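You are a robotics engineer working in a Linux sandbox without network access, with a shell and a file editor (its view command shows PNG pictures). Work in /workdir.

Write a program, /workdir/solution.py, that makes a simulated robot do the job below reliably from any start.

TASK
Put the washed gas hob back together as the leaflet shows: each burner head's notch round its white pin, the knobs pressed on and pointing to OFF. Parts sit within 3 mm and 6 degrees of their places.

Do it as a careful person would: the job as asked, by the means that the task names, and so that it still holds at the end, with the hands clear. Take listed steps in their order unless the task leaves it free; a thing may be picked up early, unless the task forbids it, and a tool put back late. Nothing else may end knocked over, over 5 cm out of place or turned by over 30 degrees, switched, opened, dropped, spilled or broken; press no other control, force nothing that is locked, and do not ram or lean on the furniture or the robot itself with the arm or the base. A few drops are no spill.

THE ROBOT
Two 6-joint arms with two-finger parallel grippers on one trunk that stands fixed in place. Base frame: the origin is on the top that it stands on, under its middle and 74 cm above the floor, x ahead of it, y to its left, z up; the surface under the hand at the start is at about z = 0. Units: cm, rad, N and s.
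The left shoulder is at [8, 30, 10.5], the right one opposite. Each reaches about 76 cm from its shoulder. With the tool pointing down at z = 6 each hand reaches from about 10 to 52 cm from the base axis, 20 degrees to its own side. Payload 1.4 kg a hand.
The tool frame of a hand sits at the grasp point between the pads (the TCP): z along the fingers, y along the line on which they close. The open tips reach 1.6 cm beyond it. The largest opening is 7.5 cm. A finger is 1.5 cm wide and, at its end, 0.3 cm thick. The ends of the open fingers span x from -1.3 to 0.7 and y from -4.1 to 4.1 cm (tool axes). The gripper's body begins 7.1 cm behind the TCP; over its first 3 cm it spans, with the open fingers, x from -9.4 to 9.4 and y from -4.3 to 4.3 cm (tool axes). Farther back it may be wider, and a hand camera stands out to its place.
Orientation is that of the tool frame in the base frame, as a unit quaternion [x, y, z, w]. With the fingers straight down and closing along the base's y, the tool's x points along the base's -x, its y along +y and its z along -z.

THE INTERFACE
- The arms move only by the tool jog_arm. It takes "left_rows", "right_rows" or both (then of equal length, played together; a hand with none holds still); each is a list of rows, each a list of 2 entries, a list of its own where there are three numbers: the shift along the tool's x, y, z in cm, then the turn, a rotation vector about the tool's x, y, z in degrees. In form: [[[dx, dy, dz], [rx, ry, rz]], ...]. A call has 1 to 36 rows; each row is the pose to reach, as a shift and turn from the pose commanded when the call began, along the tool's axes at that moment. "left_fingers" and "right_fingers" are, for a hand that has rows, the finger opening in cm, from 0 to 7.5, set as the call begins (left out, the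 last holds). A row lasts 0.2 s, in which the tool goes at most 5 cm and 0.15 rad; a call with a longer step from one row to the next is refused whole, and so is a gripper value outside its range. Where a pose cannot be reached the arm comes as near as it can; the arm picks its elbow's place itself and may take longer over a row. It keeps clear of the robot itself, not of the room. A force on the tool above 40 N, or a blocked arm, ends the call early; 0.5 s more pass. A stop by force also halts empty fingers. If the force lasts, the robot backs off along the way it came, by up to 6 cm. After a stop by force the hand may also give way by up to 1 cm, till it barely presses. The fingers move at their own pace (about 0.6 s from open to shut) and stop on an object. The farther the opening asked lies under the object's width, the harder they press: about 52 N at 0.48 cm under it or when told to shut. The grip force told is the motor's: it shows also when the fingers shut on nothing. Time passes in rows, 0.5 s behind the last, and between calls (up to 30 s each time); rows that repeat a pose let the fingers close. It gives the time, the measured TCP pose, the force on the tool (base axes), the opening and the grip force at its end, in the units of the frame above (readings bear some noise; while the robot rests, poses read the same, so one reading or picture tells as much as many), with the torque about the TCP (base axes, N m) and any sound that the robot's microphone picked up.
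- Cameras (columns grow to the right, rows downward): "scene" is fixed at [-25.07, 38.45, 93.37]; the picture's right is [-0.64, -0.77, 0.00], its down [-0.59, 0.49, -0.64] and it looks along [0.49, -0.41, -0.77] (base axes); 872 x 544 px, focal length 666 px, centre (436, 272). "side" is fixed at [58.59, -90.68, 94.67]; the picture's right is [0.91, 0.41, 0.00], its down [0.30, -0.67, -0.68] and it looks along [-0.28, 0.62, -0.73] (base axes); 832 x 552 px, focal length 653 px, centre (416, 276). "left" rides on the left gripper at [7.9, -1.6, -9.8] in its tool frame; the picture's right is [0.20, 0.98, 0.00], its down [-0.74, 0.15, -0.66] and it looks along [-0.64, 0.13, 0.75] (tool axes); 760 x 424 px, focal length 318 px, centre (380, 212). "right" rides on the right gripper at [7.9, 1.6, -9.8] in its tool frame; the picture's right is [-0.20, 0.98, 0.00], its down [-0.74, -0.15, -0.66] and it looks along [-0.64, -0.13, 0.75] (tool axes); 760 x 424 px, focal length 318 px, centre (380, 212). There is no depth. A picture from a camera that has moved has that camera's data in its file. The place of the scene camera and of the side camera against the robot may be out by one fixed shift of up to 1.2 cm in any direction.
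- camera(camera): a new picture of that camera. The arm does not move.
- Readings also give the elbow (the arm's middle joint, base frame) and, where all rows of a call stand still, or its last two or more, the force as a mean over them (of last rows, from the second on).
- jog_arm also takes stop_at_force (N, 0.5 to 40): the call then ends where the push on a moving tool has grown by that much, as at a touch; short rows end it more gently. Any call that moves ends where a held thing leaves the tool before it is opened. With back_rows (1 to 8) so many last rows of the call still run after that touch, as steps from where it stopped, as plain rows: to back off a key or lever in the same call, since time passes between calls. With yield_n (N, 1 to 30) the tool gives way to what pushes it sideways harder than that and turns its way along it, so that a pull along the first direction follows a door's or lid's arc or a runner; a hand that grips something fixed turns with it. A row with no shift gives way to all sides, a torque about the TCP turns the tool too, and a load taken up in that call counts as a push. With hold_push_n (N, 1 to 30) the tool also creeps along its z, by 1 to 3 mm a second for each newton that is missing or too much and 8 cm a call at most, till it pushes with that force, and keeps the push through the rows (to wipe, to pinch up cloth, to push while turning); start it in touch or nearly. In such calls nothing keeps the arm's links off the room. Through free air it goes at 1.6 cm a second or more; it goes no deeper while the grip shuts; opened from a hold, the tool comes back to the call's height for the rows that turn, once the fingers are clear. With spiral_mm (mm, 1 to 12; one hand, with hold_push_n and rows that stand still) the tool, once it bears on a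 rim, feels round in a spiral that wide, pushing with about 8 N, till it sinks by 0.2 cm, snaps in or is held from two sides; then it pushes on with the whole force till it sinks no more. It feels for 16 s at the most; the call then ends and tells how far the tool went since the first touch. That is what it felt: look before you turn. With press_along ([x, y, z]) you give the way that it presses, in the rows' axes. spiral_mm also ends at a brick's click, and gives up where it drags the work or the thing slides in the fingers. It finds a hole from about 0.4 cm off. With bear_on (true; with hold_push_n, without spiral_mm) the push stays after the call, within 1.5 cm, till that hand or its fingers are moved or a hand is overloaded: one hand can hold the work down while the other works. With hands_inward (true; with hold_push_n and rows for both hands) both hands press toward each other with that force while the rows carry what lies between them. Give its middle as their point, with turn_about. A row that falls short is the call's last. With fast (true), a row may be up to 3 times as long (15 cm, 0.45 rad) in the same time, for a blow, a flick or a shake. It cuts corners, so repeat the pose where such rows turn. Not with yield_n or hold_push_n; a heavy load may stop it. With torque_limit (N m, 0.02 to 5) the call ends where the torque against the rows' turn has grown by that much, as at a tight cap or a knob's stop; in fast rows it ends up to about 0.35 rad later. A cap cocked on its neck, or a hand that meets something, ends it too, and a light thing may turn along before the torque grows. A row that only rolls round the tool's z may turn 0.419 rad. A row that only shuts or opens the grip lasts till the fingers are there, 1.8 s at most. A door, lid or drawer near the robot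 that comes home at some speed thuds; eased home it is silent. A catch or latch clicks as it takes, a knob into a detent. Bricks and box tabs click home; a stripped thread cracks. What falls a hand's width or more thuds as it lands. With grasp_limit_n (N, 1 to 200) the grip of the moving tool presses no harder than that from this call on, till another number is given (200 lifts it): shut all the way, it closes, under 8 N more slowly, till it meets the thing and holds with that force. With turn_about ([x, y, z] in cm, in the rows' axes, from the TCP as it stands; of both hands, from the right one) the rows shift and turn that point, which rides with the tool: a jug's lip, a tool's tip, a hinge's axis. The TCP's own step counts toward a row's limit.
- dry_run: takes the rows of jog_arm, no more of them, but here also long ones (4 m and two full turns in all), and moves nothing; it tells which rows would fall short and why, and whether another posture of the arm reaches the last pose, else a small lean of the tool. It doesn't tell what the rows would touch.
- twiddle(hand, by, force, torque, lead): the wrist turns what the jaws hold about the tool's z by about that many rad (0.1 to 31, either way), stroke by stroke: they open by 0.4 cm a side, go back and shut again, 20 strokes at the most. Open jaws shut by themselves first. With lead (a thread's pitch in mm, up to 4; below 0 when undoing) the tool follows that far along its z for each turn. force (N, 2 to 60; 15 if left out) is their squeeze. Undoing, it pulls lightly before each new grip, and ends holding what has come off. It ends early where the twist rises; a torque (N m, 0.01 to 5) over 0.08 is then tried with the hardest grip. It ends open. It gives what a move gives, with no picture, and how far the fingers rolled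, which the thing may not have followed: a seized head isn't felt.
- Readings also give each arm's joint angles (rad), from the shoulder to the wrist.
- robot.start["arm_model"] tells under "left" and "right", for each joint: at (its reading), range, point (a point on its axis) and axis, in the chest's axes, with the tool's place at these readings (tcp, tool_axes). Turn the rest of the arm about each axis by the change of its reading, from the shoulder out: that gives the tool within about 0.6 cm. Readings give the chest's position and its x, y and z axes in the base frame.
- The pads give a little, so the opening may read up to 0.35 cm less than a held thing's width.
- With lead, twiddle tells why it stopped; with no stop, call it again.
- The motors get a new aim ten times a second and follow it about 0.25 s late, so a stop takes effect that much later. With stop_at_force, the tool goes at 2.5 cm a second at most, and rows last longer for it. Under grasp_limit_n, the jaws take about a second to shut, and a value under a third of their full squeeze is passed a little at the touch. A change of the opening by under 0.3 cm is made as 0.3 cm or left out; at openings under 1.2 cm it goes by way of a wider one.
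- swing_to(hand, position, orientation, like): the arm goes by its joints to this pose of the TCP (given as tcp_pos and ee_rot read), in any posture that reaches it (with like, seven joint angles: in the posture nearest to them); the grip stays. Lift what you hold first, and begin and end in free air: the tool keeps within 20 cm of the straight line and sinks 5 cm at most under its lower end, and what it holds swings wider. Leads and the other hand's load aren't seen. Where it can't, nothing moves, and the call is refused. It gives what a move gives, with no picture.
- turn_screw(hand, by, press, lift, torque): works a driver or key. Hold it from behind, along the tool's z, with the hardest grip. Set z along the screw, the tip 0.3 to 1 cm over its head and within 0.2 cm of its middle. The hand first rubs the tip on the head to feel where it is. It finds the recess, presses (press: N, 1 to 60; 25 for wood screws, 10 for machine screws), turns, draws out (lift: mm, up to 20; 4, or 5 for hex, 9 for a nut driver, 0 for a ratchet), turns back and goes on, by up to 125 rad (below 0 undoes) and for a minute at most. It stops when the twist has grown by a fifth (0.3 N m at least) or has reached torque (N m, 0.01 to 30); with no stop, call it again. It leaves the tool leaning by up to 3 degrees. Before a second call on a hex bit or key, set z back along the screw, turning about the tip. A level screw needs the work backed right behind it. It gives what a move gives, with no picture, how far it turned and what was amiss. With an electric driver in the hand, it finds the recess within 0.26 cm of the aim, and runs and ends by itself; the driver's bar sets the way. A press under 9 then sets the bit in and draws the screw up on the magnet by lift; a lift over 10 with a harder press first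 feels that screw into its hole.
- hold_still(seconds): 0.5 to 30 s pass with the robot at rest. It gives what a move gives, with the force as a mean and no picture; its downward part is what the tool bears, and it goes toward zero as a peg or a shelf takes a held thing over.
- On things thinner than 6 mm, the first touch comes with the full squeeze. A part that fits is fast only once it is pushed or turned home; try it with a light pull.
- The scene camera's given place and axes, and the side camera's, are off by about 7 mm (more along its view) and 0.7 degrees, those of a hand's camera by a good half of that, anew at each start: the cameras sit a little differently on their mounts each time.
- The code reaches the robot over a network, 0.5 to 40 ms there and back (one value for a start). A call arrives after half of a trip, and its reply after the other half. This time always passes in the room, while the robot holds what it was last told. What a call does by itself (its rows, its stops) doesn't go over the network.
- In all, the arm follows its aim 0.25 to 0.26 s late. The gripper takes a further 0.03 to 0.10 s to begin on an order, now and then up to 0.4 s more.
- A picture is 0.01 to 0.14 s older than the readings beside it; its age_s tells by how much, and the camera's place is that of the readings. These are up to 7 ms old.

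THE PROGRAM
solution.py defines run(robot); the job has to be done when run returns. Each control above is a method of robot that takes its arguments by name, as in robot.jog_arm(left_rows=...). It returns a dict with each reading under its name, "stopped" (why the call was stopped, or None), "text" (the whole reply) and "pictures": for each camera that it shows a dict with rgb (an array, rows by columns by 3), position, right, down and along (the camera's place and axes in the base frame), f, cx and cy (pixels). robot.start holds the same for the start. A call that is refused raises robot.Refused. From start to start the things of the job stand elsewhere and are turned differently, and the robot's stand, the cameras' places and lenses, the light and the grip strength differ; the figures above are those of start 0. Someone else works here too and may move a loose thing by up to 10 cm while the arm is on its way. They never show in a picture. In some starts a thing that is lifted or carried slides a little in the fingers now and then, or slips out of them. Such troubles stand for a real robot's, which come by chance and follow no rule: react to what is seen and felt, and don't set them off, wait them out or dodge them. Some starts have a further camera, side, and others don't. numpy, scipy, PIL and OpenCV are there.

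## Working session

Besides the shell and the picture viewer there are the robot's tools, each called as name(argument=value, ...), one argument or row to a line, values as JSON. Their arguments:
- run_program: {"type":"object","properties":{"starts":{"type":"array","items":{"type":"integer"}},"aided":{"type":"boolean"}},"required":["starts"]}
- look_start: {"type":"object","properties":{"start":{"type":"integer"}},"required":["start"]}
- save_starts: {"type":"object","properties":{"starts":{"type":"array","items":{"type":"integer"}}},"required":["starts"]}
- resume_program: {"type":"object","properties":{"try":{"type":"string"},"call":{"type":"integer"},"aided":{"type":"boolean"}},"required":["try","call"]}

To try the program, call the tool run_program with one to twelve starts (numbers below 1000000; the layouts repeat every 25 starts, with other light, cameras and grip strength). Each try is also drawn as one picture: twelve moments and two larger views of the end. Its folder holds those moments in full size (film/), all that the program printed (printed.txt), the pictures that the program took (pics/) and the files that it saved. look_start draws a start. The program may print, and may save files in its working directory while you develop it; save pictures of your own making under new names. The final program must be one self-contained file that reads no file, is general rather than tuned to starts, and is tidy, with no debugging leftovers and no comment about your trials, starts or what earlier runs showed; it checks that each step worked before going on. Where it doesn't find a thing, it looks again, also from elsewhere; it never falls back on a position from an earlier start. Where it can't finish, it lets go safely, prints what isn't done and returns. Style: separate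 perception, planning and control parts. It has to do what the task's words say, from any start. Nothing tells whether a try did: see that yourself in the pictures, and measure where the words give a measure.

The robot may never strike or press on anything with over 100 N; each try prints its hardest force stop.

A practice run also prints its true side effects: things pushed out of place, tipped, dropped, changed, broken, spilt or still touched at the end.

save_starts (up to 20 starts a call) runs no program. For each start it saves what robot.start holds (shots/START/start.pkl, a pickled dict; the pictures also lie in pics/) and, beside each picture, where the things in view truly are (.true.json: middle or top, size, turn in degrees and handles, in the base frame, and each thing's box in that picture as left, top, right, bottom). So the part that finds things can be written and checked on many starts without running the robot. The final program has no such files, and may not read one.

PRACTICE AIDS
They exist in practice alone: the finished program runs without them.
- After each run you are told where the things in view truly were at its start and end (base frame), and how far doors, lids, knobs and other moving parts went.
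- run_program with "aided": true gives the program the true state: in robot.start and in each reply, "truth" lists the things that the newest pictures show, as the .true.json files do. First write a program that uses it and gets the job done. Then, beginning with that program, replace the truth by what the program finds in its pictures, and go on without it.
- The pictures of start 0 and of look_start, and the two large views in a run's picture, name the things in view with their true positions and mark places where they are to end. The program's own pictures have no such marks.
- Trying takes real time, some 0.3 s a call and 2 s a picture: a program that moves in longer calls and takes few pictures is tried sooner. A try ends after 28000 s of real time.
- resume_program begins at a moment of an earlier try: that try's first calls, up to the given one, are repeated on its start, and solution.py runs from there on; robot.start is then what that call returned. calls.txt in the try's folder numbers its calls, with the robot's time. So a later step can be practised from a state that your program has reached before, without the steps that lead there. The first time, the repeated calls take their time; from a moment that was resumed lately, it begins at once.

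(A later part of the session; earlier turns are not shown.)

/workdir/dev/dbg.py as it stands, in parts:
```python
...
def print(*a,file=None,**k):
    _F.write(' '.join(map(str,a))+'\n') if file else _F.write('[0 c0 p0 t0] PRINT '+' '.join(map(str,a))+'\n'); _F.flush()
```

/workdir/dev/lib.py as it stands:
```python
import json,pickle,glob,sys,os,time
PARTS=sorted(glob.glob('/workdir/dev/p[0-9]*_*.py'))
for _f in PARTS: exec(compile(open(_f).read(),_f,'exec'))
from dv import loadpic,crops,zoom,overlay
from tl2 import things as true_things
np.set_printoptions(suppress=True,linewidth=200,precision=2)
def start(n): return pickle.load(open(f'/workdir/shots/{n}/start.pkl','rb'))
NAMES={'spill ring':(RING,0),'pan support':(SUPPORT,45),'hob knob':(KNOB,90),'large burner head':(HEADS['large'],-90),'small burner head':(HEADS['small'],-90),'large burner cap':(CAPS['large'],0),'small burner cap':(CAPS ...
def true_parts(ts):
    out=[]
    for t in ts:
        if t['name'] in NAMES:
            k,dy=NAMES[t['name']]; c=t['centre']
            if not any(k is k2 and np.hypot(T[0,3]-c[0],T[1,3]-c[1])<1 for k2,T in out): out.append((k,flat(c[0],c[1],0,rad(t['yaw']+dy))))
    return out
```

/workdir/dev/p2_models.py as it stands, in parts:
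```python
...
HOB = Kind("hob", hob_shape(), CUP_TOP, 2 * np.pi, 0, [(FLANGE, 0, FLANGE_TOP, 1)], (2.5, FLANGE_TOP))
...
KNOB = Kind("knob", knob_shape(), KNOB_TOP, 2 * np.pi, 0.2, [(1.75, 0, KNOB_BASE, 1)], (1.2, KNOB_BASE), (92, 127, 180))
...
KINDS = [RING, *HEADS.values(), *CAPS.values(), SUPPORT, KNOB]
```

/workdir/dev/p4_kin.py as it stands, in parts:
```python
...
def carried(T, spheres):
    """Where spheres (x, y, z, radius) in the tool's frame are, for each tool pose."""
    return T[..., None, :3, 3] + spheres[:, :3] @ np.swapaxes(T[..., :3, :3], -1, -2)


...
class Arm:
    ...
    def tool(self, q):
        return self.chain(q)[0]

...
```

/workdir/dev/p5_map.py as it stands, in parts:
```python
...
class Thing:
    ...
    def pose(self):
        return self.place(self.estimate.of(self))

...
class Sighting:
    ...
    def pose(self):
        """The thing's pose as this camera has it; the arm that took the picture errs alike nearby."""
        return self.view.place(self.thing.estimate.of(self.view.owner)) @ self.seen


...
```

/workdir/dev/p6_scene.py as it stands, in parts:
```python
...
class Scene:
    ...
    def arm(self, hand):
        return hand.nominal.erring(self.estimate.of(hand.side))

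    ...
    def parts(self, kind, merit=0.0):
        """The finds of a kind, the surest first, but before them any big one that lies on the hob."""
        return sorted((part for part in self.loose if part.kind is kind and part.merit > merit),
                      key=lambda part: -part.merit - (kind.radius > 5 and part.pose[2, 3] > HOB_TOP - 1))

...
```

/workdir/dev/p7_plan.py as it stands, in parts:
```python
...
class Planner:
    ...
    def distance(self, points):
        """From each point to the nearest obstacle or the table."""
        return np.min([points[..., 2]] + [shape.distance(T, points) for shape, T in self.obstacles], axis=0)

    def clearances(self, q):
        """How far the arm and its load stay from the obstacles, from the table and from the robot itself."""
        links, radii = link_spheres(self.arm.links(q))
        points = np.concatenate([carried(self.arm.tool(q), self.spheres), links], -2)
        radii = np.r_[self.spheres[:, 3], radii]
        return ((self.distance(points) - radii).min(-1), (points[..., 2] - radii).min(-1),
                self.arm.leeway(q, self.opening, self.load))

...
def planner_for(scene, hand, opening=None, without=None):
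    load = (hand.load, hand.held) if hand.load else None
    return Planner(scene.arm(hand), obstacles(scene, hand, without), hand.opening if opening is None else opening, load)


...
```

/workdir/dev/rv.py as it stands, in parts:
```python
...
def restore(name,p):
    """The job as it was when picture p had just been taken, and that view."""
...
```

run_program(
  starts=[41,42,43,44,45,24,26,30],
  aided=true,
)

```text
start 41: the program ran to its end; ended at 594 s after 396 calls; force stops 0; side effects: none; picture: runs/023_start41/film.png
truly, at the start (base frame, cm): spill ring middle [17.3, 9.5, 0.9], turned -90.0 degrees; large burner head middle [17.6, 37.9, 1.3], turned 168.0 degrees; large burner cap middle [27.7, -28.4, 0.8], turned -38.0 degrees; pan support middle [-8.5, 21.0, 3.1], turned 148.0 degrees; spill ring middle [51.4, -28.9, 0.9], turned 28.0 degrees; small burner head middle [61.5, -47.0, 1.3], turned 101.0 degrees; small burner cap middle [2.1, -9.6, 0.8], turned 115.0 degrees; pan support middle [78.3, -30.7, 3.1], turned -15.0 degrees; hob knob middle [14.2, -15.5, 1.5], turned -95.0 degrees; hob knob middle [35.0, -35.3, 1.5], turned -122.0 degrees; hob leaflet middle [54.1, 8.4, 13.3], turned -47.0 degrees; bearing ring middle [70.4, -58.3, 0.5], turned -45.0 degrees
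truly, at the end (base frame, cm): spill ring middle [44.2, -13.2, 5.9], turned 176.0 degrees; large burner head middle [30.7, 0.3, 7.5], turned -45.0 degrees; large burner cap middle [30.7, 0.2, 8.9], turned -25.0 degrees; pan support middle [-8.5, 21.0, 3.1], turned 148.0 degrees; spill ring middle [30.7, 0.3, 5.9], turned 84.0 degrees; small burner head middle [44.1, -13.1, 7.5], turned -39.0 degrees; small burner cap middle [44.2, -13.2, 8.9], turned 172.0 degrees; pan support middle [78.3, -30.7, 3.1], turned -15.0 degrees; hob knob middle [14.2, -15.5, 1.5], turned -95.0 degrees; hob knob middle [35.0, -35.3, 1.5], turned -122.0 degrees; new spray plate middle [-14.8, 42.4, 0.8], turned -45.0 degrees; limescaled spray plate middle [-22.6, 34.6, 0.8], turned -45.0 degrees; spray head leaflet middle [-13.5, 65.0, 13.3], turned -45.0 degrees

start 42: the program ran to its end; ended at 426 s after 308 calls; force stops 0; side effects: none; picture: runs/023_start42/film.png
truly, at the start (base frame, cm): spill ring middle [38.6, 67.2, 0.9], turned -144.0 degrees; large burner head middle [18.4, 64.0, 1.3], turned -70.0 degrees; large burner cap middle [30.1, -4.9, 0.8], turned 135.0 degrees; pan support middle [41.2, 90.0, 3.1], turned 63.0 degrees; spill ring middle [28.0, 12.4, 0.9], turned -51.0 degrees; small burner head middle [9.6, 5.8, 1.3], turned 14.0 degrees; small burner cap middle [23.2, 82.8, 0.8], turned -82.0 degrees; pan support middle [57.1, 2.4, 3.1], turned 68.0 degrees; hob knob middle [23.4, 35.0, 1.5], turned 2.0 degrees; hob knob middle [18.9, 42.4, 1.5], turned -14.0 degrees; end plug middle [44.1, -27.8, 1.0], turned -115.0 degrees; thumb nut middle [36.5, -25.0, 0.9], turned -90.0 degrees; end plug middle [44.1, -20.7, 1.0], turned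 -65.0 degrees; bearing ring middle [28.5, -28.5, 0.5], turned -90.0 degrees; bearing ring middle [28.5, -21.0, 0.5], turned -90.0 degrees; hob leaflet middle [63.3, 45.4, 13.3], turned -88.0 degrees
truly, at the end (base frame, cm): spill ring middle [41.9, 29.6, 5.9], turned 147.0 degrees; large burner head middle [41.9, 48.4, 7.5], turned -89.0 degrees; large burner cap middle [41.9, 48.4, 8.9], turned -135.0 degrees; pan support middle [41.2, 90.0, 3.1], turned 63.0 degrees; spill ring middle [41.9, 48.4, 5.9], turned -8.0 degrees; small burner head middle [42.1, 29.5, 7.5], turned -90.0 degrees; small burner cap middle [42.1, 29.5, 8.9], turned -159.0 degrees; pan support middle [57.1, 2.4, 3.1], turned 68.0 degrees; hob knob middle [23.4, 35.0, 1.5], turned 2.0 degrees; hob knob middle [18.9, 42.4, 1.5], turned -14.0 degrees; bearing ring middle [28.5, -28.5, 0.5], turned -90.0 degrees; wash arm middle [27.0, -55.0, 1.2], turned -90.0 degrees; bearing ring middle [28.5, -21.0, 0.5], turned -90.0 degrees; thumb nut middle [36.5, -25.0, 0.9], turned -90.0 degrees; end plug middle [44.1, -27.8, 1.0], turned -115.0 degrees; end plug middle [44.1, -20.7, 1.0], turned -65.0 degrees

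start 43: the program ran to its end; ended at 811 s after 428 calls; force stops 0; side effects: none; picture: runs/023_start43/film.png
truly, at the start (base frame, cm): spill ring middle [44.2, 69.0, 0.9], turned 78.0 degrees; large burner head middle [21.7, 60.2, 1.3], turned -126.0 degrees; large burner cap middle [8.8, 7.5, 0.8], turned -74.0 degrees; pan support middle [45.0, 87.1, 3.1], turned -177.0 degrees; spill ring middle [37.6, 12.0, 0.9], turned -80.0 degrees; small burner head middle [20.9, 23.3, 1.3], turned -150.0 degrees; small burner cap middle [13.8, 71.3, 0.8], turned 156.0 degrees; pan support middle [54.7, -9.4, 3.1], turned -2.0 degrees; hob knob middle [12.3, 45.1, 1.5], turned 25.0 degrees; hob knob middle [24.1, 30.3, 1.5], turned -115.0 degrees; end plug middle [44.1, -27.8, 1.0], turned -115.0 degrees; thumb nut middle [36.5, -25.0, 0.9], turned -90.0 degrees; end plug middle [44.1, -20.7, 1.0], turned -65.0 degrees; bearing ring middle [28.5, -28.5, 0.5], turned -90.0 degrees; bearing ring middle [28.5, -21.0, 0.5], turned -90.0 degrees; wash arm middle [27.0, -55.0, 1.2], turned -90.0 degrees
truly, at the end (base frame, cm): spill ring middle [42.0, 29.5, 5.9], turned 69.0 degrees; large burner head middle [41.9, 48.5, 7.5], turned -88.0 degrees; large burner cap middle [42.0, 48.5, 8.9], turned 96.0 degrees; pan support middle [42.0, 48.5, 8.1], turned -180.0 degrees; spill ring middle [41.9, 48.5, 5.9], turned -44.0 degrees; small burner head middle [42.0, 29.4, 7.5], turned -90.0 degrees; small burner cap middle [42.1, 29.5, 8.9], turned 88.0 degrees; pan support middle [42.0, 29.5, 8.1], turned 90.0 degrees; hob knob middle [29.7, 33.0, 6.7], turned -90.0 degrees; hob knob middle [29.7, 45.0, 6.7], turned -90.0 degrees; bearing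 ring middle [28.5, -28.5, 0.5], turned -90.0 degrees; wash arm middle [27.0, -55.0, 1.2], turned -90.0 degrees; bearing ring middle [28.5, -21.0, 0.5], turned -90.0 degrees; thumb nut middle [36.5, -25.0, 0.9], turned -90.0 degrees; end plug middle [44.1, -27.8, 1.0], turned -115.0 degrees; end plug middle [44.1, -20.7, 1.0], turned -65.0 degrees

start 44: the program ran to its end; ended at 762 s after 405 calls; force stops 0; side effects: none; picture: runs/023_start44/film.png
truly, at the start (base frame, cm): spill ring middle [30.9, 3.9, 0.9], turned 124.0 degrees; large burner head middle [14.2, 0.5, 1.3], turned -158.0 degrees; large burner cap middle [33.4, -66.9, 0.8], turned 63.0 degrees; pan support middle [55.1, 20.2, 3.1], turned -47.0 degrees; spill ring middle [41.2, -53.1, 0.9], turned 19.0 degrees; small burner head middle [13.6, -49.7, 1.3], turned 27.0 degrees; small burner cap middle [17.2, 13.6, 0.8], turned 140.0 degrees; pan support middle [48.0, -72.5, 3.1], turned 114.0 degrees; hob knob middle [16.9, -12.3, 1.5], turned 32.0 degrees; hob knob middle [24.3, -46.8, 1.5], turned 72.0 degrees; new spray plate middle [39.5, 45.5, 0.8], turned -90.0 degrees; limescaled spray plate middle [28.5, 45.5, 0.8], turned -90.0 degrees; clamping knob middle [18.5, 46.5, 0.9], turned -90.0 degrees; spray head leaflet middle [56.4, 60.5, 13.3], turned -90.0 degrees; bearing ring middle [28.5, -86.0, 0.5], turned -90.0 degrees; thumb nut middle [36.5, -90.0, 0.9], turned -90.0 degrees
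truly, at the end (base frame, cm): spill ring middle [41.9, -35.5, 5.9], turned 59.0 degrees; large burner head middle [41.9, -16.5, 7.5], turned -89.0 degrees; large burner cap middle [41.9, -16.6, 8.9], turned 133.0 degrees; pan support middle [42.0, -16.6, 8.1], turned -90.0 degrees; spill ring middle [41.9, -16.5, 5.9], turned 68.0 degrees; small burner head middle [42.0, -35.6, 7.5], turned -93.0 degrees; small burner cap middle [42.0, -35.6, 8.9], turned 49.0 degrees; pan support middle [42.1, -35.6, 8.1], turned 91.0 degrees; hob knob middle [29.7, -32.0, 6.7], turned -90.0 degrees; hob knob middle [29.7, -20.0, 6.7], turned -90.0 degrees; clamping knob middle [18.5, 46.5, 0.9], turned -90.0 degrees; limescaled spray plate middle [28.5, 45.5, 0.8], turned -90.0 degrees; new spray plate middle [39.5, 45.5, 0.8], turned -90.0 degrees; spray guard middle [18.5, 74.0, 1.3], turned -90.0 degrees

start 45: the program ran to its end; ended at 927 s after 523 calls; force stops 0; side effects: none; picture: runs/023_start45/film.png
truly, at the start (base frame, cm): spill ring middle [33.4, 8.4, 0.9], turned 42.0 degrees; large burner head middle [14.8, -19.6, 1.3], turned -162.0 degrees; large burner cap middle [28.3, -44.0, 0.8], turned 36.0 degrees; pan support middle [42.4, 27.9, 3.1], turned -36.0 degrees; spill ring middle [43.5, -48.5, 0.9], turned -75.0 degrees; small burner cap middle [16.4, 21.1, 0.8], turned -115.0 degrees; pan support middle [46.0, -66.6, 3.1], turned -97.0 degrees; hob knob middle [19.3, -10.2, 1.5], turned 78.0 degrees; hob knob middle [18.4, -36.9, 1.5], turned 107.0 degrees; new spray plate middle [39.5, 50.5, 0.8], turned -90.0 degrees; limescaled spray plate middle [28.5, 50.5, 0.8], turned -90.0 degrees; bearing ring middle [28.5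, -81.0, 0.5], turned -90.0 degrees; clamping knob middle [18.5, 51.5, 0.9], turned -90.0 degrees; bearing ring middle [28.5, -88.5, 0.5], turned -90.0 degrees; spray head leaflet middle [56.4, 65.5, 13.3], turned -90.0 degrees; end plug middle [44.1, -80.7, 1.0], turned -65.0 degrees
truly, at the end (base frame, cm): spill ring middle [42.0, -30.4, 5.9], turned -26.0 degrees; large burner head middle [41.9, -11.5, 7.5], turned -90.0 degrees; large burner cap middle [41.9, -11.5, 8.9], turned -4.0 degrees; pan support middle [42.1, -11.6, 8.1], turned -91.0 degrees; spill ring middle [42.0, -11.5, 5.9], turned -32.0 degrees; small burner head middle [42.0, -30.4, 7.5], turned -92.0 degrees; small burner cap middle [42.0, -30.5, 8.9], turned 124.0 degrees; pan support middle [42.0, -30.4, 8.1], turned -89.0 degrees; hob knob middle [29.7, -27.0, 6.7], turned -90.0 degrees; hob knob middle [29.7, -15.0, 6.7], turned -90.0 degrees; clamping knob middle [18.5, 51.5, 0.9], turned -90.0 degrees; limescaled spray plate middle [28.5, 50.5, 0.8], turned -90.0 degrees; new spray plate middle [39.5, 50.5, 0.8], turned -90.0 degrees; spray guard middle [18.5, 79.0, 1.3], turned -90.0 degrees

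start 24: the program ran to its end; ended at 730 s after 406 calls; force stops 0; side effects: none; picture: runs/023_start24/film.png
truly, at the start (base frame, cm): spill ring middle [41.5, 3.9, 0.9], turned 140.0 degrees; large burner head middle [11.9, 12.3, 1.3], turned -113.0 degrees; large burner cap middle [19.7, -61.0, 0.8], turned 136.0 degrees; pan support middle [49.9, 28.6, 3.1], turned -95.0 degrees; spill ring middle [38.2, -47.0, 0.9], turned -114.0 degrees; small burner head middle [12.0, -50.0, 1.3], turned -87.0 degrees; small burner cap middle [22.9, -10.6, 0.8], turned -172.0 degrees; pan support middle [39.7, -68.9, 3.1], turned -87.0 degrees; hob knob middle [17.7, -21.6, 1.5], turned -88.0 degrees; hob knob middle [18.5, -44.3, 1.5], turned -172.0 degrees; new spray plate middle [39.5, 50.5, 0.8], turned -90.0 degrees; limescaled spray plate middle [28.5, 50.5, 0.8], turned -90.0 degrees; bearing ring middle [28.5, -81.0, 0.5], turned -90.0 degrees; clamping knob middle [18.5, 51.5, 0.9], turned -90.0 degrees; bearing ring middle [28.5, -88.5, 0.5], turned -90.0 degrees; spray head leaflet middle [56.4, 65.5, 13.3], turned -90.0 degrees
truly, at the end (base frame, cm): spill ring middle [42.1, -11.6, 5.9], turned 106.0 degrees; large burner head middle [41.9, -11.5, 7.5], turned -90.0 degrees; large burner cap middle [41.9, -11.5, 8.9], turned -145.0 degrees; pan support middle [42.1, -11.6, 8.1], turned -180.0 degrees; spill ring middle [42.0, -30.5, 5.9], turned -98.0 degrees; small burner head middle [42.0, -30.6, 7.5], turned -90.0 degrees; small burner cap middle [42.0, -30.6, 8.9], turned -172.0 degrees; pan support middle [42.0, -30.6, 8.1], turned -89.0 degrees; hob knob middle [29.7, -15.0, 6.7], turned -90.0 degrees; hob knob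 middle [29.7, -27.0, 6.7], turned -90.0 degrees; clamping knob middle [18.5, 51.5, 0.9], turned -90.0 degrees; limescaled spray plate middle [28.5, 50.5, 0.8], turned -90.0 degrees; new spray plate middle [39.5, 50.5, 0.8], turned -90.0 degrees; spray guard middle [18.5, 79.0, 1.3], turned -90.0 degrees

start 26: the program ran to its end; ended at 1104 s after 754 calls; force stops 2, the hardest at 40 N; side effects: none; picture: runs/023_start26/film.png
truly, at the start (base frame, cm): spill ring middle [41.2, 8.0, 0.9], turned -107.0 degrees; large burner head middle [8.7, -15.9, 1.3], turned 83.0 degrees; large burner cap middle [10.7, -55.3, 0.8], turned 161.0 degrees; pan support middle [41.8, 28.3, 3.1], turned -71.0 degrees; spill ring middle [56.6, -51.1, 0.9], turned 100.0 degrees; small burner head middle [17.8, -39.1, 1.3], turned 136.0 degrees; small burner cap middle [26.8, 18.0, 0.8], turned -150.0 degrees; pan support middle [38.0, -68.3, 3.1], turned 13.0 degrees; hob knob middle [17.6, -17.3, 1.5], turned 34.0 degrees; hob knob middle [22.5, -28.2, 1.5], turned 120.0 degrees; new spray plate middle [39.5, 50.5, 0.8], turned -90.0 degrees; limescaled spray plate middle [28.5, 50.5, 0.8], turned -90.0 degrees; bearing ring middle [28.5, -81.0, 0.5], turned -90.0 degrees; bearing ring middle [28.5, -88.5, 0.5], turned -90.0 degrees; thumb nut middle [36.5, -85.0, 0.9], turned -90.0 degrees; spray head leaflet middle [56.4, 65.5, 13.3], turned -90.0 degrees
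truly, at the end (base frame, cm): spill ring middle [41.9, -11.5, 5.9], turned -101.0 degrees; large burner head middle [41.9, -11.5, 7.5], turned -92.0 degrees; large burner cap middle [42.0, -11.5, 8.9], turned -79.0 degrees; pan support middle [42.0, -11.6, 8.1], turned -90.0 degrees; spill ring middle [41.9, -30.5, 5.9], turned 122.0 degrees; small burner head middle [42.0, -30.5, 7.5], turned -91.0 degrees; small burner cap middle [41.9, -30.5, 8.9], turned 129.0 degrees; pan support middle [42.0, -30.5, 8.1], turned 1.0 degrees; hob knob middle [29.7, -27.0, 6.7], turned -90.0 degrees; hob knob middle [14.2, -37.9, 1.3], turned 66.0 degrees; clamping knob middle [18.5, 51.5, 0.9], turned -90.0 degrees; limescaled spray plate middle [28.5, 50.5, 0.8], turned -90.0 degrees; new spray plate middle [39.5, 50.5, 0.8], turned -90.0 degrees

start 30: the program ran to its end; ended at 657 s after 373 calls; force stops 0; side effects: none; picture: runs/023_start30/film.png
truly, at the start (base frame, cm): spill ring middle [46.7, -0.1, 0.9], turned -98.0 degrees; large burner head middle [20.4, -7.2, 1.3], turned 137.0 degrees; large burner cap middle [6.0, -57.6, 0.8], turned 98.0 degrees; pan support middle [48.1, 18.2, 3.1], turned -174.0 degrees; spill ring middle [32.2, -57.8, 0.9], turned -74.0 degrees; small burner head middle [19.3, -39.5, 1.3], turned -58.0 degrees; small burner cap middle [19.2, 8.8, 0.8], turned 12.0 degrees; pan support middle [53.1, -71.6, 3.1], turned 40.0 degrees; hob knob middle [27.9, 19.7, 1.5], turned -74.0 degrees; hob knob middle [14.4, -63.0, 1.5], turned 151.0 degrees; new spray plate middle [39.5, 45.5, 0.8], turned -90.0 degrees; limescaled spray plate middle [28.5, 45.5, 0.8], turned -90.0 degrees; clamping knob middle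 [18.5, 46.5, 0.9], turned -90.0 degrees; spray head leaflet middle [56.4, 60.5, 13.3], turned -90.0 degrees; bearing ring middle [28.5, -86.0, 0.5], turned -90.0 degrees; thumb nut middle [36.5, -90.0, 0.9], turned -90.0 degrees
truly, at the end (base frame, cm): spill ring middle [42.1, -16.6, 5.9], turned -133.0 degrees; large burner head middle [41.9, -16.5, 7.5], turned -89.0 degrees; large burner cap middle [41.8, -16.6, 8.9], turned -151.0 degrees; pan support middle [42.0, -16.6, 8.1], turned -180.0 degrees; spill ring middle [41.9, -35.4, 5.9], turned -41.0 degrees; small burner head middle [42.0, -35.5, 7.5], turned -90.0 degrees; small burner cap middle [41.9, -35.5, 8.9], turned -68.0 degrees; pan support middle [42.1, -35.4, 8.1], turned 0.0 degrees; hob knob middle [29.7, -20.0, 6.7], turned -90.0 degrees; hob knob middle [29.7, -32.0, 6.7], turned -90.0 degrees; clamping knob middle [18.5, 46.5, 0.9], turned -90.0 degrees; limescaled spray plate middle [28.5, 45.5, 0.8], turned -90.0 degrees; new spray plate middle [39.5, 45.5, 0.8], turned -90.0 degrees; spray guard middle [18.5, 74.0, 1.3], turned -90.0 degrees; scrap tray middle [36.0, 74.0, 1.3], turned -90.0 degrees
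```

```bash
cd /workdir/dev; ./sm 023 | cut -c1-170 | awk '!/^ /{n=0} {n++} n<=9'
```

```text
start24 t 730 ok 10  r10.+ r20.+ r15.+ r10.+ r20! r20! r20.+ r15.+ l30..+ r25.+ r10.+ r5.+
      [c201 p61 t332] MISHAP in pick the large burner cap has moved
      [c204 p62 t334] MISHAP in pick the large burner cap has moved
start26 t 1104 ok 9  r35!v. r15.+ r25.+ r5v. r20.+ r15.+ r20.+ r30.+ l30.+ r25.+ r10.+ r0! r25! r5! r96! r96! r96! r96! r96! r96! r96! r111! r96! r111! r96! r111! r96! r1
      [c86 p26 t126] MISHAP in gauge the hob doesn't show well
      [c434 p122 t789] MISHAP in play the right arm was stopped (stopped in row 2 (right hand): the force on the tool passed its limit a
      [c451 p126 t819] MISHAP in play the right arm was stopped (stopped in row 2 (right hand): the force on the tool passed its limit a
      [c456 p127 t825] MISHAP in watch the knob isn't where it was
      [c474 p131 t871] MISHAP in play the right arm was stopped (it fell short)
      [c488 p133 t882] MISHAP in play the right arm was stopped (it fell short)
      [c502 p135 t893] MISHAP in play the right arm was stopped (it fell short)
      [c511 p136 t900] MISHAP in play the right arm was stopped (it fell short)
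start30 t 657 ok 10  r15.+ r20.+ r5.+ r10.+ r15.+ r15.+ l35..+ r55v. r25.+ r10.+ r35.+
start41 t 594 ok 6  r20.+ r20! r20.+ l10.+ r40v. r20.+ r20.+ r15!v. r25! r20.+!!!!!!!!!!!!!!!!!!!!!!!!!!!!
      [c77 p24 t117] MISHAP in play the right arm was stopped (stopped in row 5 (right hand): the held thing left the tool; the commande
      [c254 p72 t442] MISHAP in insert the right arm can't reach there
      [c276 p76 t481] MISHAP in play the right arm was stopped (stopped in row 5 (right hand): the held thing left the tool; the command
      [c313 p87 t537] MISHAP in serve there is no way to bring the pan support to its place
      [c316 p88 t539] MISHAP in serve there is no way to bring the pan support to its place
      [c319 p89 t541] MISHAP in serve there is no way to bring the pan support to its place
      [c322 p90 t543] MISHAP in serve there is no way to bring the pan support to its place
      [c325 p91 t545] MISHAP in serve there is no way to bring the pan support to its place
start42 t 426 ok 6  l20.+ l15.+ l20.+ l15.+ l20.+ l30.+!!!!!!!!!!!!!!!!!!!!!!!!!!!!
      [c225 p67 t351] MISHAP in serve there is no way to bring the pan support to its place
      [c228 p68 t354] MISHAP in serve there is no way to bring the pan support to its place
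      [c231 p69 t356] MISHAP in serve there is no way to bring the pan support to its place
      [c234 p70 t358] MISHAP in serve there is no way to bring the pan support to its place
      [c237 p71 t361] MISHAP in serve there is no way to bring the pan support to its place
      [c240 p72 t363] MISHAP in serve there is no way to bring the pan support to its place
      [c243 p73 t366] MISHAP in serve there is no way to bring the pan support to its place
      [c246 p74 t368] MISHAP in serve there is no way to bring the pan support to its place
start43 t 811 ok 10  l25.+ l15.+ l15.+ l15.+ l25.+ l15! l5.+ l50...+ l35..+ l5.+ l10.+
      [c213 p63 t357] MISHAP in play the left arm was stopped (stopped in row 1 (left hand): the held thing left the tool; the commanded
start44 t 762 ok 10  r15.+ r15.+ r5.+ r0.+ r20.+ r20.+ l40...+ r35..+ r5.+ r10v. r5.+
start45 t 927 ok 10  r20.+ r20.+ r20.+ r10.+ r20! r25.+ r30.+ r30...+ l35! l15v. r25...+ r0.+ r5v. r10.+
      [c175 p53 t281] MISHAP in watch the large burner cap isn't where it was
      [c319 p96 t536] MISHAP in play the left arm was stopped (stopped in row 4 (left hand): the held thing left the tool; the commanded
```

```bash
cd /workdir/dev; W=200 ./tr 023_start41 'hob \(|comb|serve|watch pan|MISHAP' 1 400 | grep -n "" | sed -n '1,12p;34,50p' | cut -c1-230; echo; W=220 ./tr 023_start42 'hob \(|comb|serve.*pan|watch pan|MISHAP' 1 16
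```

```text
1:[22 c18 p6 t17] comb scene sri(17,9)0.74 sri(51,-29)0.79 she(61,-47)0.69 lca(28,-28)0.72 sca(2,-10)0.78 psu(78,-31)0.75 psu(-8,21)0.63 kkn(14,-16)0.75
2:[34 c19 p7 t17] comb side sri(17,9)0.74 sri(51,-29)0.79 she(61,-47)0.69 lca(28,-28)0.72 sca(2,-10)0.78 kkn(14,-16)0.75 lhe(18,38)0.72 psu(79,-31)0.77 psu(-8,21)0.73 kkn(35,-35)0.80
3:[34 c19 p7 t17] hob (35.34 -8.74 5.00 | 0.1 -0.1 45.0)
4:[34 c19 p7 t17] === serve the large burner's spill ring rss 202 cpu 13
5:[168 c56 p18 t90] === serve the small burner's spill ring rss 202 cpu 27
6:[257 c80 p25 t119] comb right she(61,-47)0.69 lca(28,-28)0.72 sca(2,-10)0.78 kkn(14,-16)0.75 lhe(18,38)0.72 psu(79,-31)0.77 psu(-8,21)0.73 kkn(35,-35)0.80 sri(16,9)0.82
7:[257 c80 p25 t119] === serve the small burner's spill ring rss 203 cpu 30
8:[318 c108 p33 t168] === serve the large burner head rss 210 cpu 40
9:[415 c149 p44 t252] === serve the small burner head rss 244 cpu 62
10:[455 c175 p49 t299] === serve the small burner head rss 244 cpu 66
11:[515 c204 p57 t353] === serve the large burner cap rss 244 cpu 78
12:[573 c232 p65 t399] === serve the small burner cap rss 244 cpu 86
34:[743 c328 p92 t547] MISHAP in serve there is no way to bring the pan support to its place
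35:[743 c328 p92 t547] === serve the large burner's pan support rss 246 cpu 118
36:[745 c331 p93 t549]   watch pan support sc 0.90 n 170 sur 0.8 dbt 3.04 (78.58 -31.05 0.15 | -0.2 -0.1 30.0) in tool (-4.20 -0.31 18.47 |
37:[745 c331 p93 t549] MISHAP in serve there is no way to bring the pan support to its place
38:[745 c331 p93 t549] === serve the large burner's pan support rss 246 cpu 119
39:[748 c334 p94 t550]   watch pan support sc 0.90 n 170 sur 0.7 dbt 3.04 (78.58 -31.04 0.14 | -0.2 -0.1 30.0) in tool (-4.22 -0.29 18.47 |
40:[748 c334 p94 t550] MISHAP in serve there is no way to bring the pan support to its place
41:[748 c334 p94 t550] === serve the large burner's pan support rss 246 cpu 121
42:[751 c337 p95 t552]   watch pan support sc 0.90 n 171 sur 0.8 dbt 3.04 (78.59 -31.02 0.15 | -0.2 -0.1 30.0) in tool (-4.47 -0.28 18.32 |
43:[751 c337 p95 t552] MISHAP in serve there is no way to bring the pan support to its place
44:[751 c337 p95 t552] === serve the large burner's pan support rss 246 cpu 122
45:[755 c340 p96 t554]   watch pan support sc 0.91 n 171 sur 0.7 dbt 3.04 (78.58 -31.01 0.14 | -0.2 -0.1 30.0) in tool (-4.48 -0.27 18.31 |
46:[756 c340 p96 t554] MISHAP in serve there is no way to bring the pan support to its place
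47:[756 c340 p96 t554] === serve the large burner's pan support rss 246 cpu 123
48:[758 c343 p97 t556]   watch pan support sc 0.91 n 171 sur 0.7 dbt 3.04 (78.58 -31.01 0.13 | -0.2 -0.1 30.0) in tool (-4.49 -0.26 18.31 |
49:[758 c343 p97 t556] MISHAP in serve there is no way to bring the pan support to its place
50:[758 c343 p97 t556] === serve the large burner's pan support rss 246 cpu 124

[30 c18 p6 t18] comb scene sri(37,66)0.79 lhe(17,63)0.70 sca(22,82)0.75 psu(55,1)0.70 psu(40,89)0.78 kkn(53,109)0.66 kkn(22,34)0.75
[37 c19 p7 t18] comb side sri(37,66)0.79 lhe(17,63)0.70 sca(22,82)0.75 psu(55,1)0.70 psu(40,89)0.78 kkn(53,109)0.66 kkn(22,34)0.75
[57 c31 p11 t39] comb right sri(37,66)0.79 lhe(17,63)0.70 sca(22,82)0.75 psu(55,1)0.70 psu(40,89)0.78 kkn(53,109)0.66 kkn(22,34)0.75 sri(27,12)0.77 she(9,5)0.67 lca(29,-5)0.89
[57 c31 p11 t39] hob (37.65 38.76 5.00 | -0.0 0.1 -0.1)
[506 c222 p66 t346] === serve the large burner's pan support rss 270 cpu 60
[511 c225 p67 t351]   watch pan support sc 0.85 n 153 sur 1.2 dbt 3.05 (40.75 90.12 0.22 | 0.2 -0.2 18.0) in tool (-3.88 0.28 15.23 | 
[513 c225 p67 t351] MISHAP in serve there is no way to bring the pan support to its place
[513 c225 p67 t351] === serve the large burner's pan support rss 270 cpu 61
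[516 c228 p68 t354]   watch pan support sc 0.87 n 162 sur 1.2 dbt 3.05 (40.79 90.05 0.21 | 0.2 -0.2 17.9) in tool (-2.24 0.22 14.34 | 
[517 c228 p68 t354] MISHAP in serve there is no way to bring the pan support to its place
[517 c228 p68 t354] === serve the large burner's pan support rss 270 cpu 63
[520 c231 p69 t356]   watch pan support sc 0.87 n 162 sur 0.9 dbt 3.04 (40.79 90.04 0.16 | 0.2 -0.2 17.9) in tool (-2.25 0.20 14.34 | 
[521 c231 p69 t356] MISHAP in serve there is no way to bring the pan support to its place
[521 c231 p69 t356] === serve the large burner's pan support rss 270 cpu 65
[524 c234 p70 t358]   watch pan support sc 0.87 n 161 sur 0.8 dbt 3.04 (40.77 90.03 0.14 | 0.2 -0.1 17.9) in tool (-2.27 0.19 14.33 | 
[526 c234 p70 t358] MISHAP in serve there is no way to bring the pan support to its place
```

```bash
cd /workdir/dev; W=220 ./tr 023_start26 '.' 1 2000 | awk '/serve the (left|right) knob/{n++} n>=2' | head -70 | cut -c1-200
```

```text
[964 c416 p117 t756] === serve the left knob rss 333 cpu 172
[968 c419 p118 t762]   watch knob sc 0.83 n 75 sur 0.4 dbt 3.04 (23.00 -28.44 -0.05 | -0.0 -0.1 -149.8) in tool (2.00 0.21 9.02 | 15
[968 c419 p118 t762] pick right cost 4.0 lean 0 at [-0.07  0.    2.97] open 3.1
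[970 c422 p119 t766]   watch knob sc 0.87 n 75 sur 0.8 dbt 0.20 (23.00 -28.30 -0.05 | -0.1 0.1 -149.8) in tool (-0.34 0.31 6.98 | 1
[975 c425 p120 t772]   watch knob sc 0.85 n 75 sur 0.5 dbt 0.16 (23.04 -28.35 -0.07 | -0.1 0.1 -150.0) in tool (0.10 0.15 4.47 | 17
[979 c428 p121 t777]   watch knob sc 0.82 n 74 sur 1.3 dbt 0.15 (22.91 -28.36 -0.18 | -0.5 0.2 -150.0) in tool (0.10 0.22 4.38 | 17
[983 c431 p122 t783]   watch knob sc 0.83 n 75 sur 1.2 dbt 0.15 (22.90 -28.38 -0.19 | -0.6 0.2 -150.1) in tool (0.08 0.26 4.34 | 17
[986 c434 p122 t789] RECOVER right None w 0.6 at [ 23.31 -29.41   4.31]
[987 c436 p122 t791] === serve the left knob rss 333 cpu 174
[988 c436 p122 t791] pick right cost 4.6 lean 25 at [ 0.08 -0.14  1.83] open 5.2
[992 c439 p123 t794]   watch knob sc 0.84 n 69 sur 0.6 dbt 3.04 (23.83 -29.88 -0.01 | 0.0 -0.1 -151.7) in tool (0.43 -1.09 5.76 | 1
[996 c442 p124 t802]   watch knob sc 0.79 n 68 sur 1.2 dbt 0.18 (23.78 -29.87 -0.17 | -0.2 0.0 -151.7) in tool (1.10 -0.09 3.40 | 1
[999 c445 p125 t807]   watch knob sc 0.80 n 68 sur 1.5 dbt 0.16 (23.72 -29.92 -0.23 | -0.5 -0.1 -151.8) in tool (1.00 -0.10 3.38 | 1
[1003 c448 p126 t813]   watch knob sc 0.80 n 68 sur 0.8 dbt 0.15 (23.77 -29.93 -0.19 | -0.4 -0.2 -151.8) in tool (0.95 -0.12 3.33 | 1
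[1006 c451 p126 t819] RECOVER right None w 3.59 at [ 23.4  -29.77   2.56]
[1008 c453 p126 t822] === serve the left knob rss 333 cpu 176
[1008 c453 p126 t822] pick right cost 7.8 lean 5 at [0.61 0.   3.31] open 2.1
[1023 c456 p127 t825] comb right kkn(63,-42)0.57 lhe(61,0)0.55
[1023 c456 p127 t825] MISHAP in watch the knob isn't where it was
[0 c0 p0 t0] PRINT Trying again: the knob isn't where it was.
[1023 c456 p127 t825] RECOVER right None w 3.29 at [ 22.94 -30.36   6.57]
[1032 c457 p127 t838] === serve the left knob rss 333 cpu 188
[1050 c460 p128 t841] comb right kkn(63,-42)0.57 lhe(61,0)0.55 kkn*(15,-37)0.78
[1059 c463 p129 t858]   watch knob sc 0.87 n 59 sur 0.2 dbt 3.04 (15.28 -37.10 2.05 | -31.5 -148.2 75.5) in tool (1.86 0.14 9.46 | 48
[1059 c463 p129 t858] pick right cost 19.8 lean 96 at [-0.   -0.6   0.69] open 5.45
[1062 c466 p130 t864]   watch knob sc 0.90 n 63 sur 0.7 dbt 0.21 (15.19 -37.16 2.11 | -31.8 -147.9 75.7) in tool (-1.21 0.08 4.06 | 6
[1066 c470 p131 t870]   watch knob sc 0.81 n 66 sur 0.9 dbt 0.16 (15.14 -37.16 2.17 | -31.7 -148.0 75.7) in tool (0.74 -0.47 0.94 | 6
[1067 c473 p131 t871] SHORT row 5 (row 5: the arm would meet the robot's body; short by 0.4 cm and 0.017 rad)
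[1067 c474 p131 t871] MISHAP in play the right arm was stopped (it fell short)
[0 c0 p0 t0] PRINT Trying again: the right arm was stopped (it fell short).
[1067 c474 p131 t871] RECOVER right None w 5.47 at [ 15.13 -38.24   2.62]
[1068 c476 p131 t874] === serve the left knob rss 365 cpu 207
[1069 c476 p131 t874] pick right cost 22.9 lean 96 at [-0.   -0.6   0.69] open 5.45
[1070 c479 p132 t875]   watch knob sc 0.87 n 65 sur 0.4 dbt 0.15 (15.16 -37.13 2.14 | -31.8 -148.1 75.7) in tool (-1.12 -0.06 3.85 | 
[1074 c484 p133 t881]   watch knob sc 0.79 n 63 sur 0.7 dbt 0.14 (15.12 -37.19 2.17 | -31.7 -148.0 75.7) in tool (0.66 -0.45 0.95 | 6
[1075 c487 p133 t882] SHORT row 3 (row 3: the arm would meet the robot's body; short by 0.4 cm and 0.017 rad)
[1075 c488 p133 t882] MISHAP in play the right arm was stopped (it fell short)
[0 c0 p0 t0] PRINT Trying again: the right arm was stopped (it fell short).
[1075 c488 p133 t882] RECOVER right None w 5.47 at [ 15.08 -38.18   2.69]
[1076 c490 p133 t885] === serve the left knob rss 365 cpu 208
[1077 c490 p133 t885] pick right cost 25.9 lean 96 at [-0.   -0.6   0.69] open 5.45
[1078 c493 p134 t886]   watch knob sc 0.87 n 65 sur 0.2 dbt 0.15 (15.18 -37.15 2.13 | -31.8 -148.2 75.7) in tool (-1.11 -0.00 3.79 | 
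[1081 c498 p135 t892]   watch knob sc 0.79 n 63 sur 0.4 dbt 0.13 (15.15 -37.16 2.18 | -31.8 -148.2 75.7) in tool (0.72 -0.41 0.97 | 6
[1082 c501 p135 t893] SHORT row 3 (row 3: the arm would meet the robot's body; short by 0.4 cm and 0.017 rad)
[1082 c502 p135 t893] MISHAP in play the right arm was stopped (it fell short)
[0 c0 p0 t0] PRINT Trying again: the right arm was stopped (it fell short).
[1082 c502 p135 t893] RECOVER right None w 5.47 at [ 15.06 -38.21   2.68]
[1083 c504 p135 t896] === serve the left knob rss 365 cpu 209
[1084 c504 p135 t896] pick right cost 28.9 lean 96 at [-0.   -0.6   0.69] open 5.45
[1085 c507 p136 t897]   watch knob sc 0.86 n 65 sur 0.2 dbt 0.14 (15.16 -37.15 2.15 | -31.9 -148.2 75.6) in tool (-1.08 -0.02 3.73 | 
[1087 c510 p136 t900] SHORT row 13 (row 13: the arm would meet the robot's body; short by 0.4 cm and 0.017 rad)
[1087 c511 p136 t900] MISHAP in play the right arm was stopped (it fell short)
[0 c0 p0 t0] PRINT Trying again: the right arm was stopped (it fell short).
[1087 c511 p136 t900] RECOVER right None w 5.47 at [ 14.98 -38.22   2.86]
[1089 c513 p136 t903] === serve the left knob rss 365 cpu 210
[1089 c513 p136 t903] pick right cost 31.9 lean 96 at [-0.   -0.6   0.69] open 5.45
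[1091 c516 p137 t904]   watch knob sc 0.87 n 64 sur 0.2 dbt 0.14 (15.19 -37.17 2.16 | -31.9 -148.3 75.7) in tool (-1.21 -0.11 4.00 | 
[1095 c520 p138 t910]   watch knob sc 0.79 n 64 sur 0.3 dbt 0.13 (15.14 -37.14 2.17 | -31.8 -148.2 75.6) in tool (0.75 -0.50 0.90 | 6
[1096 c523 p138 t912] SHORT row 3 (row 3: the arm would meet the robot's body; short by 0.4 cm and 0.017 rad)
[1096 c524 p138 t912] MISHAP in play the right arm was stopped (it fell short)
[0 c0 p0 t0] PRINT Trying again: the right arm was stopped (it fell short).
[1096 c524 p138 t912] RECOVER right None w 5.47 at [ 15.18 -38.25   2.59]
[1097 c526 p138 t914] === serve the left knob rss 365 cpu 211
[1098 c526 p138 t914] pick right cost 34.9 lean 96 at [-0.   -0.6   0.69] open 5.45
[1099 c529 p139 t916]   watch knob sc 0.88 n 63 sur 0.4 dbt 0.14 (15.18 -37.12 2.17 | -31.9 -148.3 75.6) in tool (-1.12 0.05 3.68 | 6
[1103 c534 p140 t922]   watch knob sc 0.78 n 63 sur 0.5 dbt 0.13 (15.11 -37.18 2.17 | -31.8 -148.1 75.6) in tool (0.58 -0.41 0.96 | 6
[1104 c537 p140 t922] SHORT row 1 (row 1: the arm would meet the robot's body; short by 0.3 cm and 0.017 rad)
[1104 c538 p140 t922] MISHAP in play the right arm was stopped (it fell short)
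[0 c0 p0 t0] PRINT Trying again: the right arm was stopped (it fell short).
[1104 c538 p140 t922] RECOVER right None w 5.47 at [ 15.1  -38.13   2.73]
```

```bash
cd /workdir/dev; ./py rv.py 023_start26 raw 118 119 122 126 && echo ok; cat > s30.py <<'E'
from rv import *
for p in (119,120,122,126):
    j,v=restore('023_start26',p); sc=j.scene; h=j.busy; part=sc.parts(KNOB)[0]
    pl=planner_for(sc,h,without=part); T=pl.arm.tool(h.q)
    print(p,'tool',T[:3,3],'x',T[:3,0],'z',T[:3,2],'q',h.q,'cmd',h.posture,'clear',pl.clearances(h.q[None]))
    P=carried(T,pl.spheres)
    for sh,TT in pl.obstacles:
        d=sh.distance(TT,P)-pl.spheres[:,3]
        if d.min()<2: print('   ',[k.name for k in [HOB]+KINDS if k.shape is sh],TT[:3,3],'%.2f'%d.min(),pl.spheres[d.argmin()],P[d.argmin()])
    print('  hob',sc.hob.pose[:3,3],[(t['name'],t['centre']) for t in j.truth if 'knob' in t['name']])
E
./py s30.py
```

```text
ok
119 tool [ 22.86 -28.68   6.93] x [-0.87 -0.49  0.  ] z [-0.   -0.01 -1.  ] q [ 0.15 -0.19  0.65  1.16  0.06 -0.4 ] cmd [ 0.16 -0.19  0.64  1.16  0.07 -0.4 ] clear (array([1.77]), array([5.65]), array([2.39]))
    ['hob'] [ 38.94 -21.29   5.  ] 1.77 [-1.22 -1.87  0.2   0.13] [ 24.85 -29.71   6.74]
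  hob [ 38.94 -21.29   5.  ] [('hob knob', [29.7, -27.0, 6.7]), ('hob knob', [22.5, -28.2, 1.5]), ('clamping knob', [18.5, 51.5, 0.9])]
120 tool [ 23.13 -28.42   4.41] x [-0.87 -0.5  -0.01] z [ 0.02 -0.   -1.  ] q [ 0.16 -0.17  0.73  1.04  0.06 -0.39] cmd [ 0.17 -0.13  0.77  0.98  0.07 -0.39] clear (array([0.83]), array([3.11]), array([1.29]))
    ['hob'] [ 38.94 -21.3    5.  ] 0.89 [-2.47 -2.16 -1.4   0.13] [ 26.32 -29.06   5.86]
    ['knob'] [ 30.22 -27.28   5.27] 0.83 [-4.36 -2.94 -3.3   0.13] [ 28.32 -28.8    7.79]
  hob [ 38.94 -21.3    5.  ] [('hob knob', [29.7, -27.0, 6.7]), ('hob knob', [22.5, -28.2, 1.5]), ('clamping knob', [18.5, 51.5, 0.9])]
122 tool [ 23.04 -28.52   4.16] x [-0.87 -0.5  -0.01] z [ 0.01 -0.01 -1.  ] q [ 0.16 -0.17  0.74  1.03  0.06 -0.39] cmd [ 0.16 -0.13  0.77  0.98  0.07 -0.39] clear (array([0.64]), array([2.86]), array([1.19]))
    ['hob'] [ 38.94 -21.3    5.  ] 0.64 [-2.47 -2.15 -1.4   0.13] [ 26.24 -29.14   5.6 ]
    ['knob'] [ 30.22 -27.28   5.27] 0.89 [-4.36 -2.93 -3.3   0.13] [ 28.25 -28.86   7.53]
  hob [ 38.94 -21.3    5.  ] [('hob knob', [29.7, -27.0, 6.7]), ('hob knob', [22.5, -28.2, 1.5]), ('clamping knob', [18.5, 51.5, 0.9])]
126 tool [ 23.37 -29.59   3.24] x [-0.78  0.47 -0.41] z [ 0.36 -0.21 -0.91] q [ 0.1  -0.54  1.02  0.79 -0.18  0.57] cmd [ 0.1  -0.5   1.07  0.71 -0.2   0.57] clear (array([0.58]), array([1.83]), array([3.01]))
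    ['hob'] [ 38.95 -21.3    5.  ] 0.58 [-1.22  2.86  0.2   0.13] [ 25.88 -27.77   3.59]
    ['knob'] [ 30.23 -27.28   5.27] 0.86 [-4.36  3.93 -3.3   0.13] [ 27.62 -27.61   8.08]
  hob [ 38.95 -21.3    5.  ] [('hob knob', [29.7, -27.0, 6.7]), ('hob knob', [23.3, -29.7, 1.5]), ('clamping knob', [18.5, 51.5, 0.9])]
```

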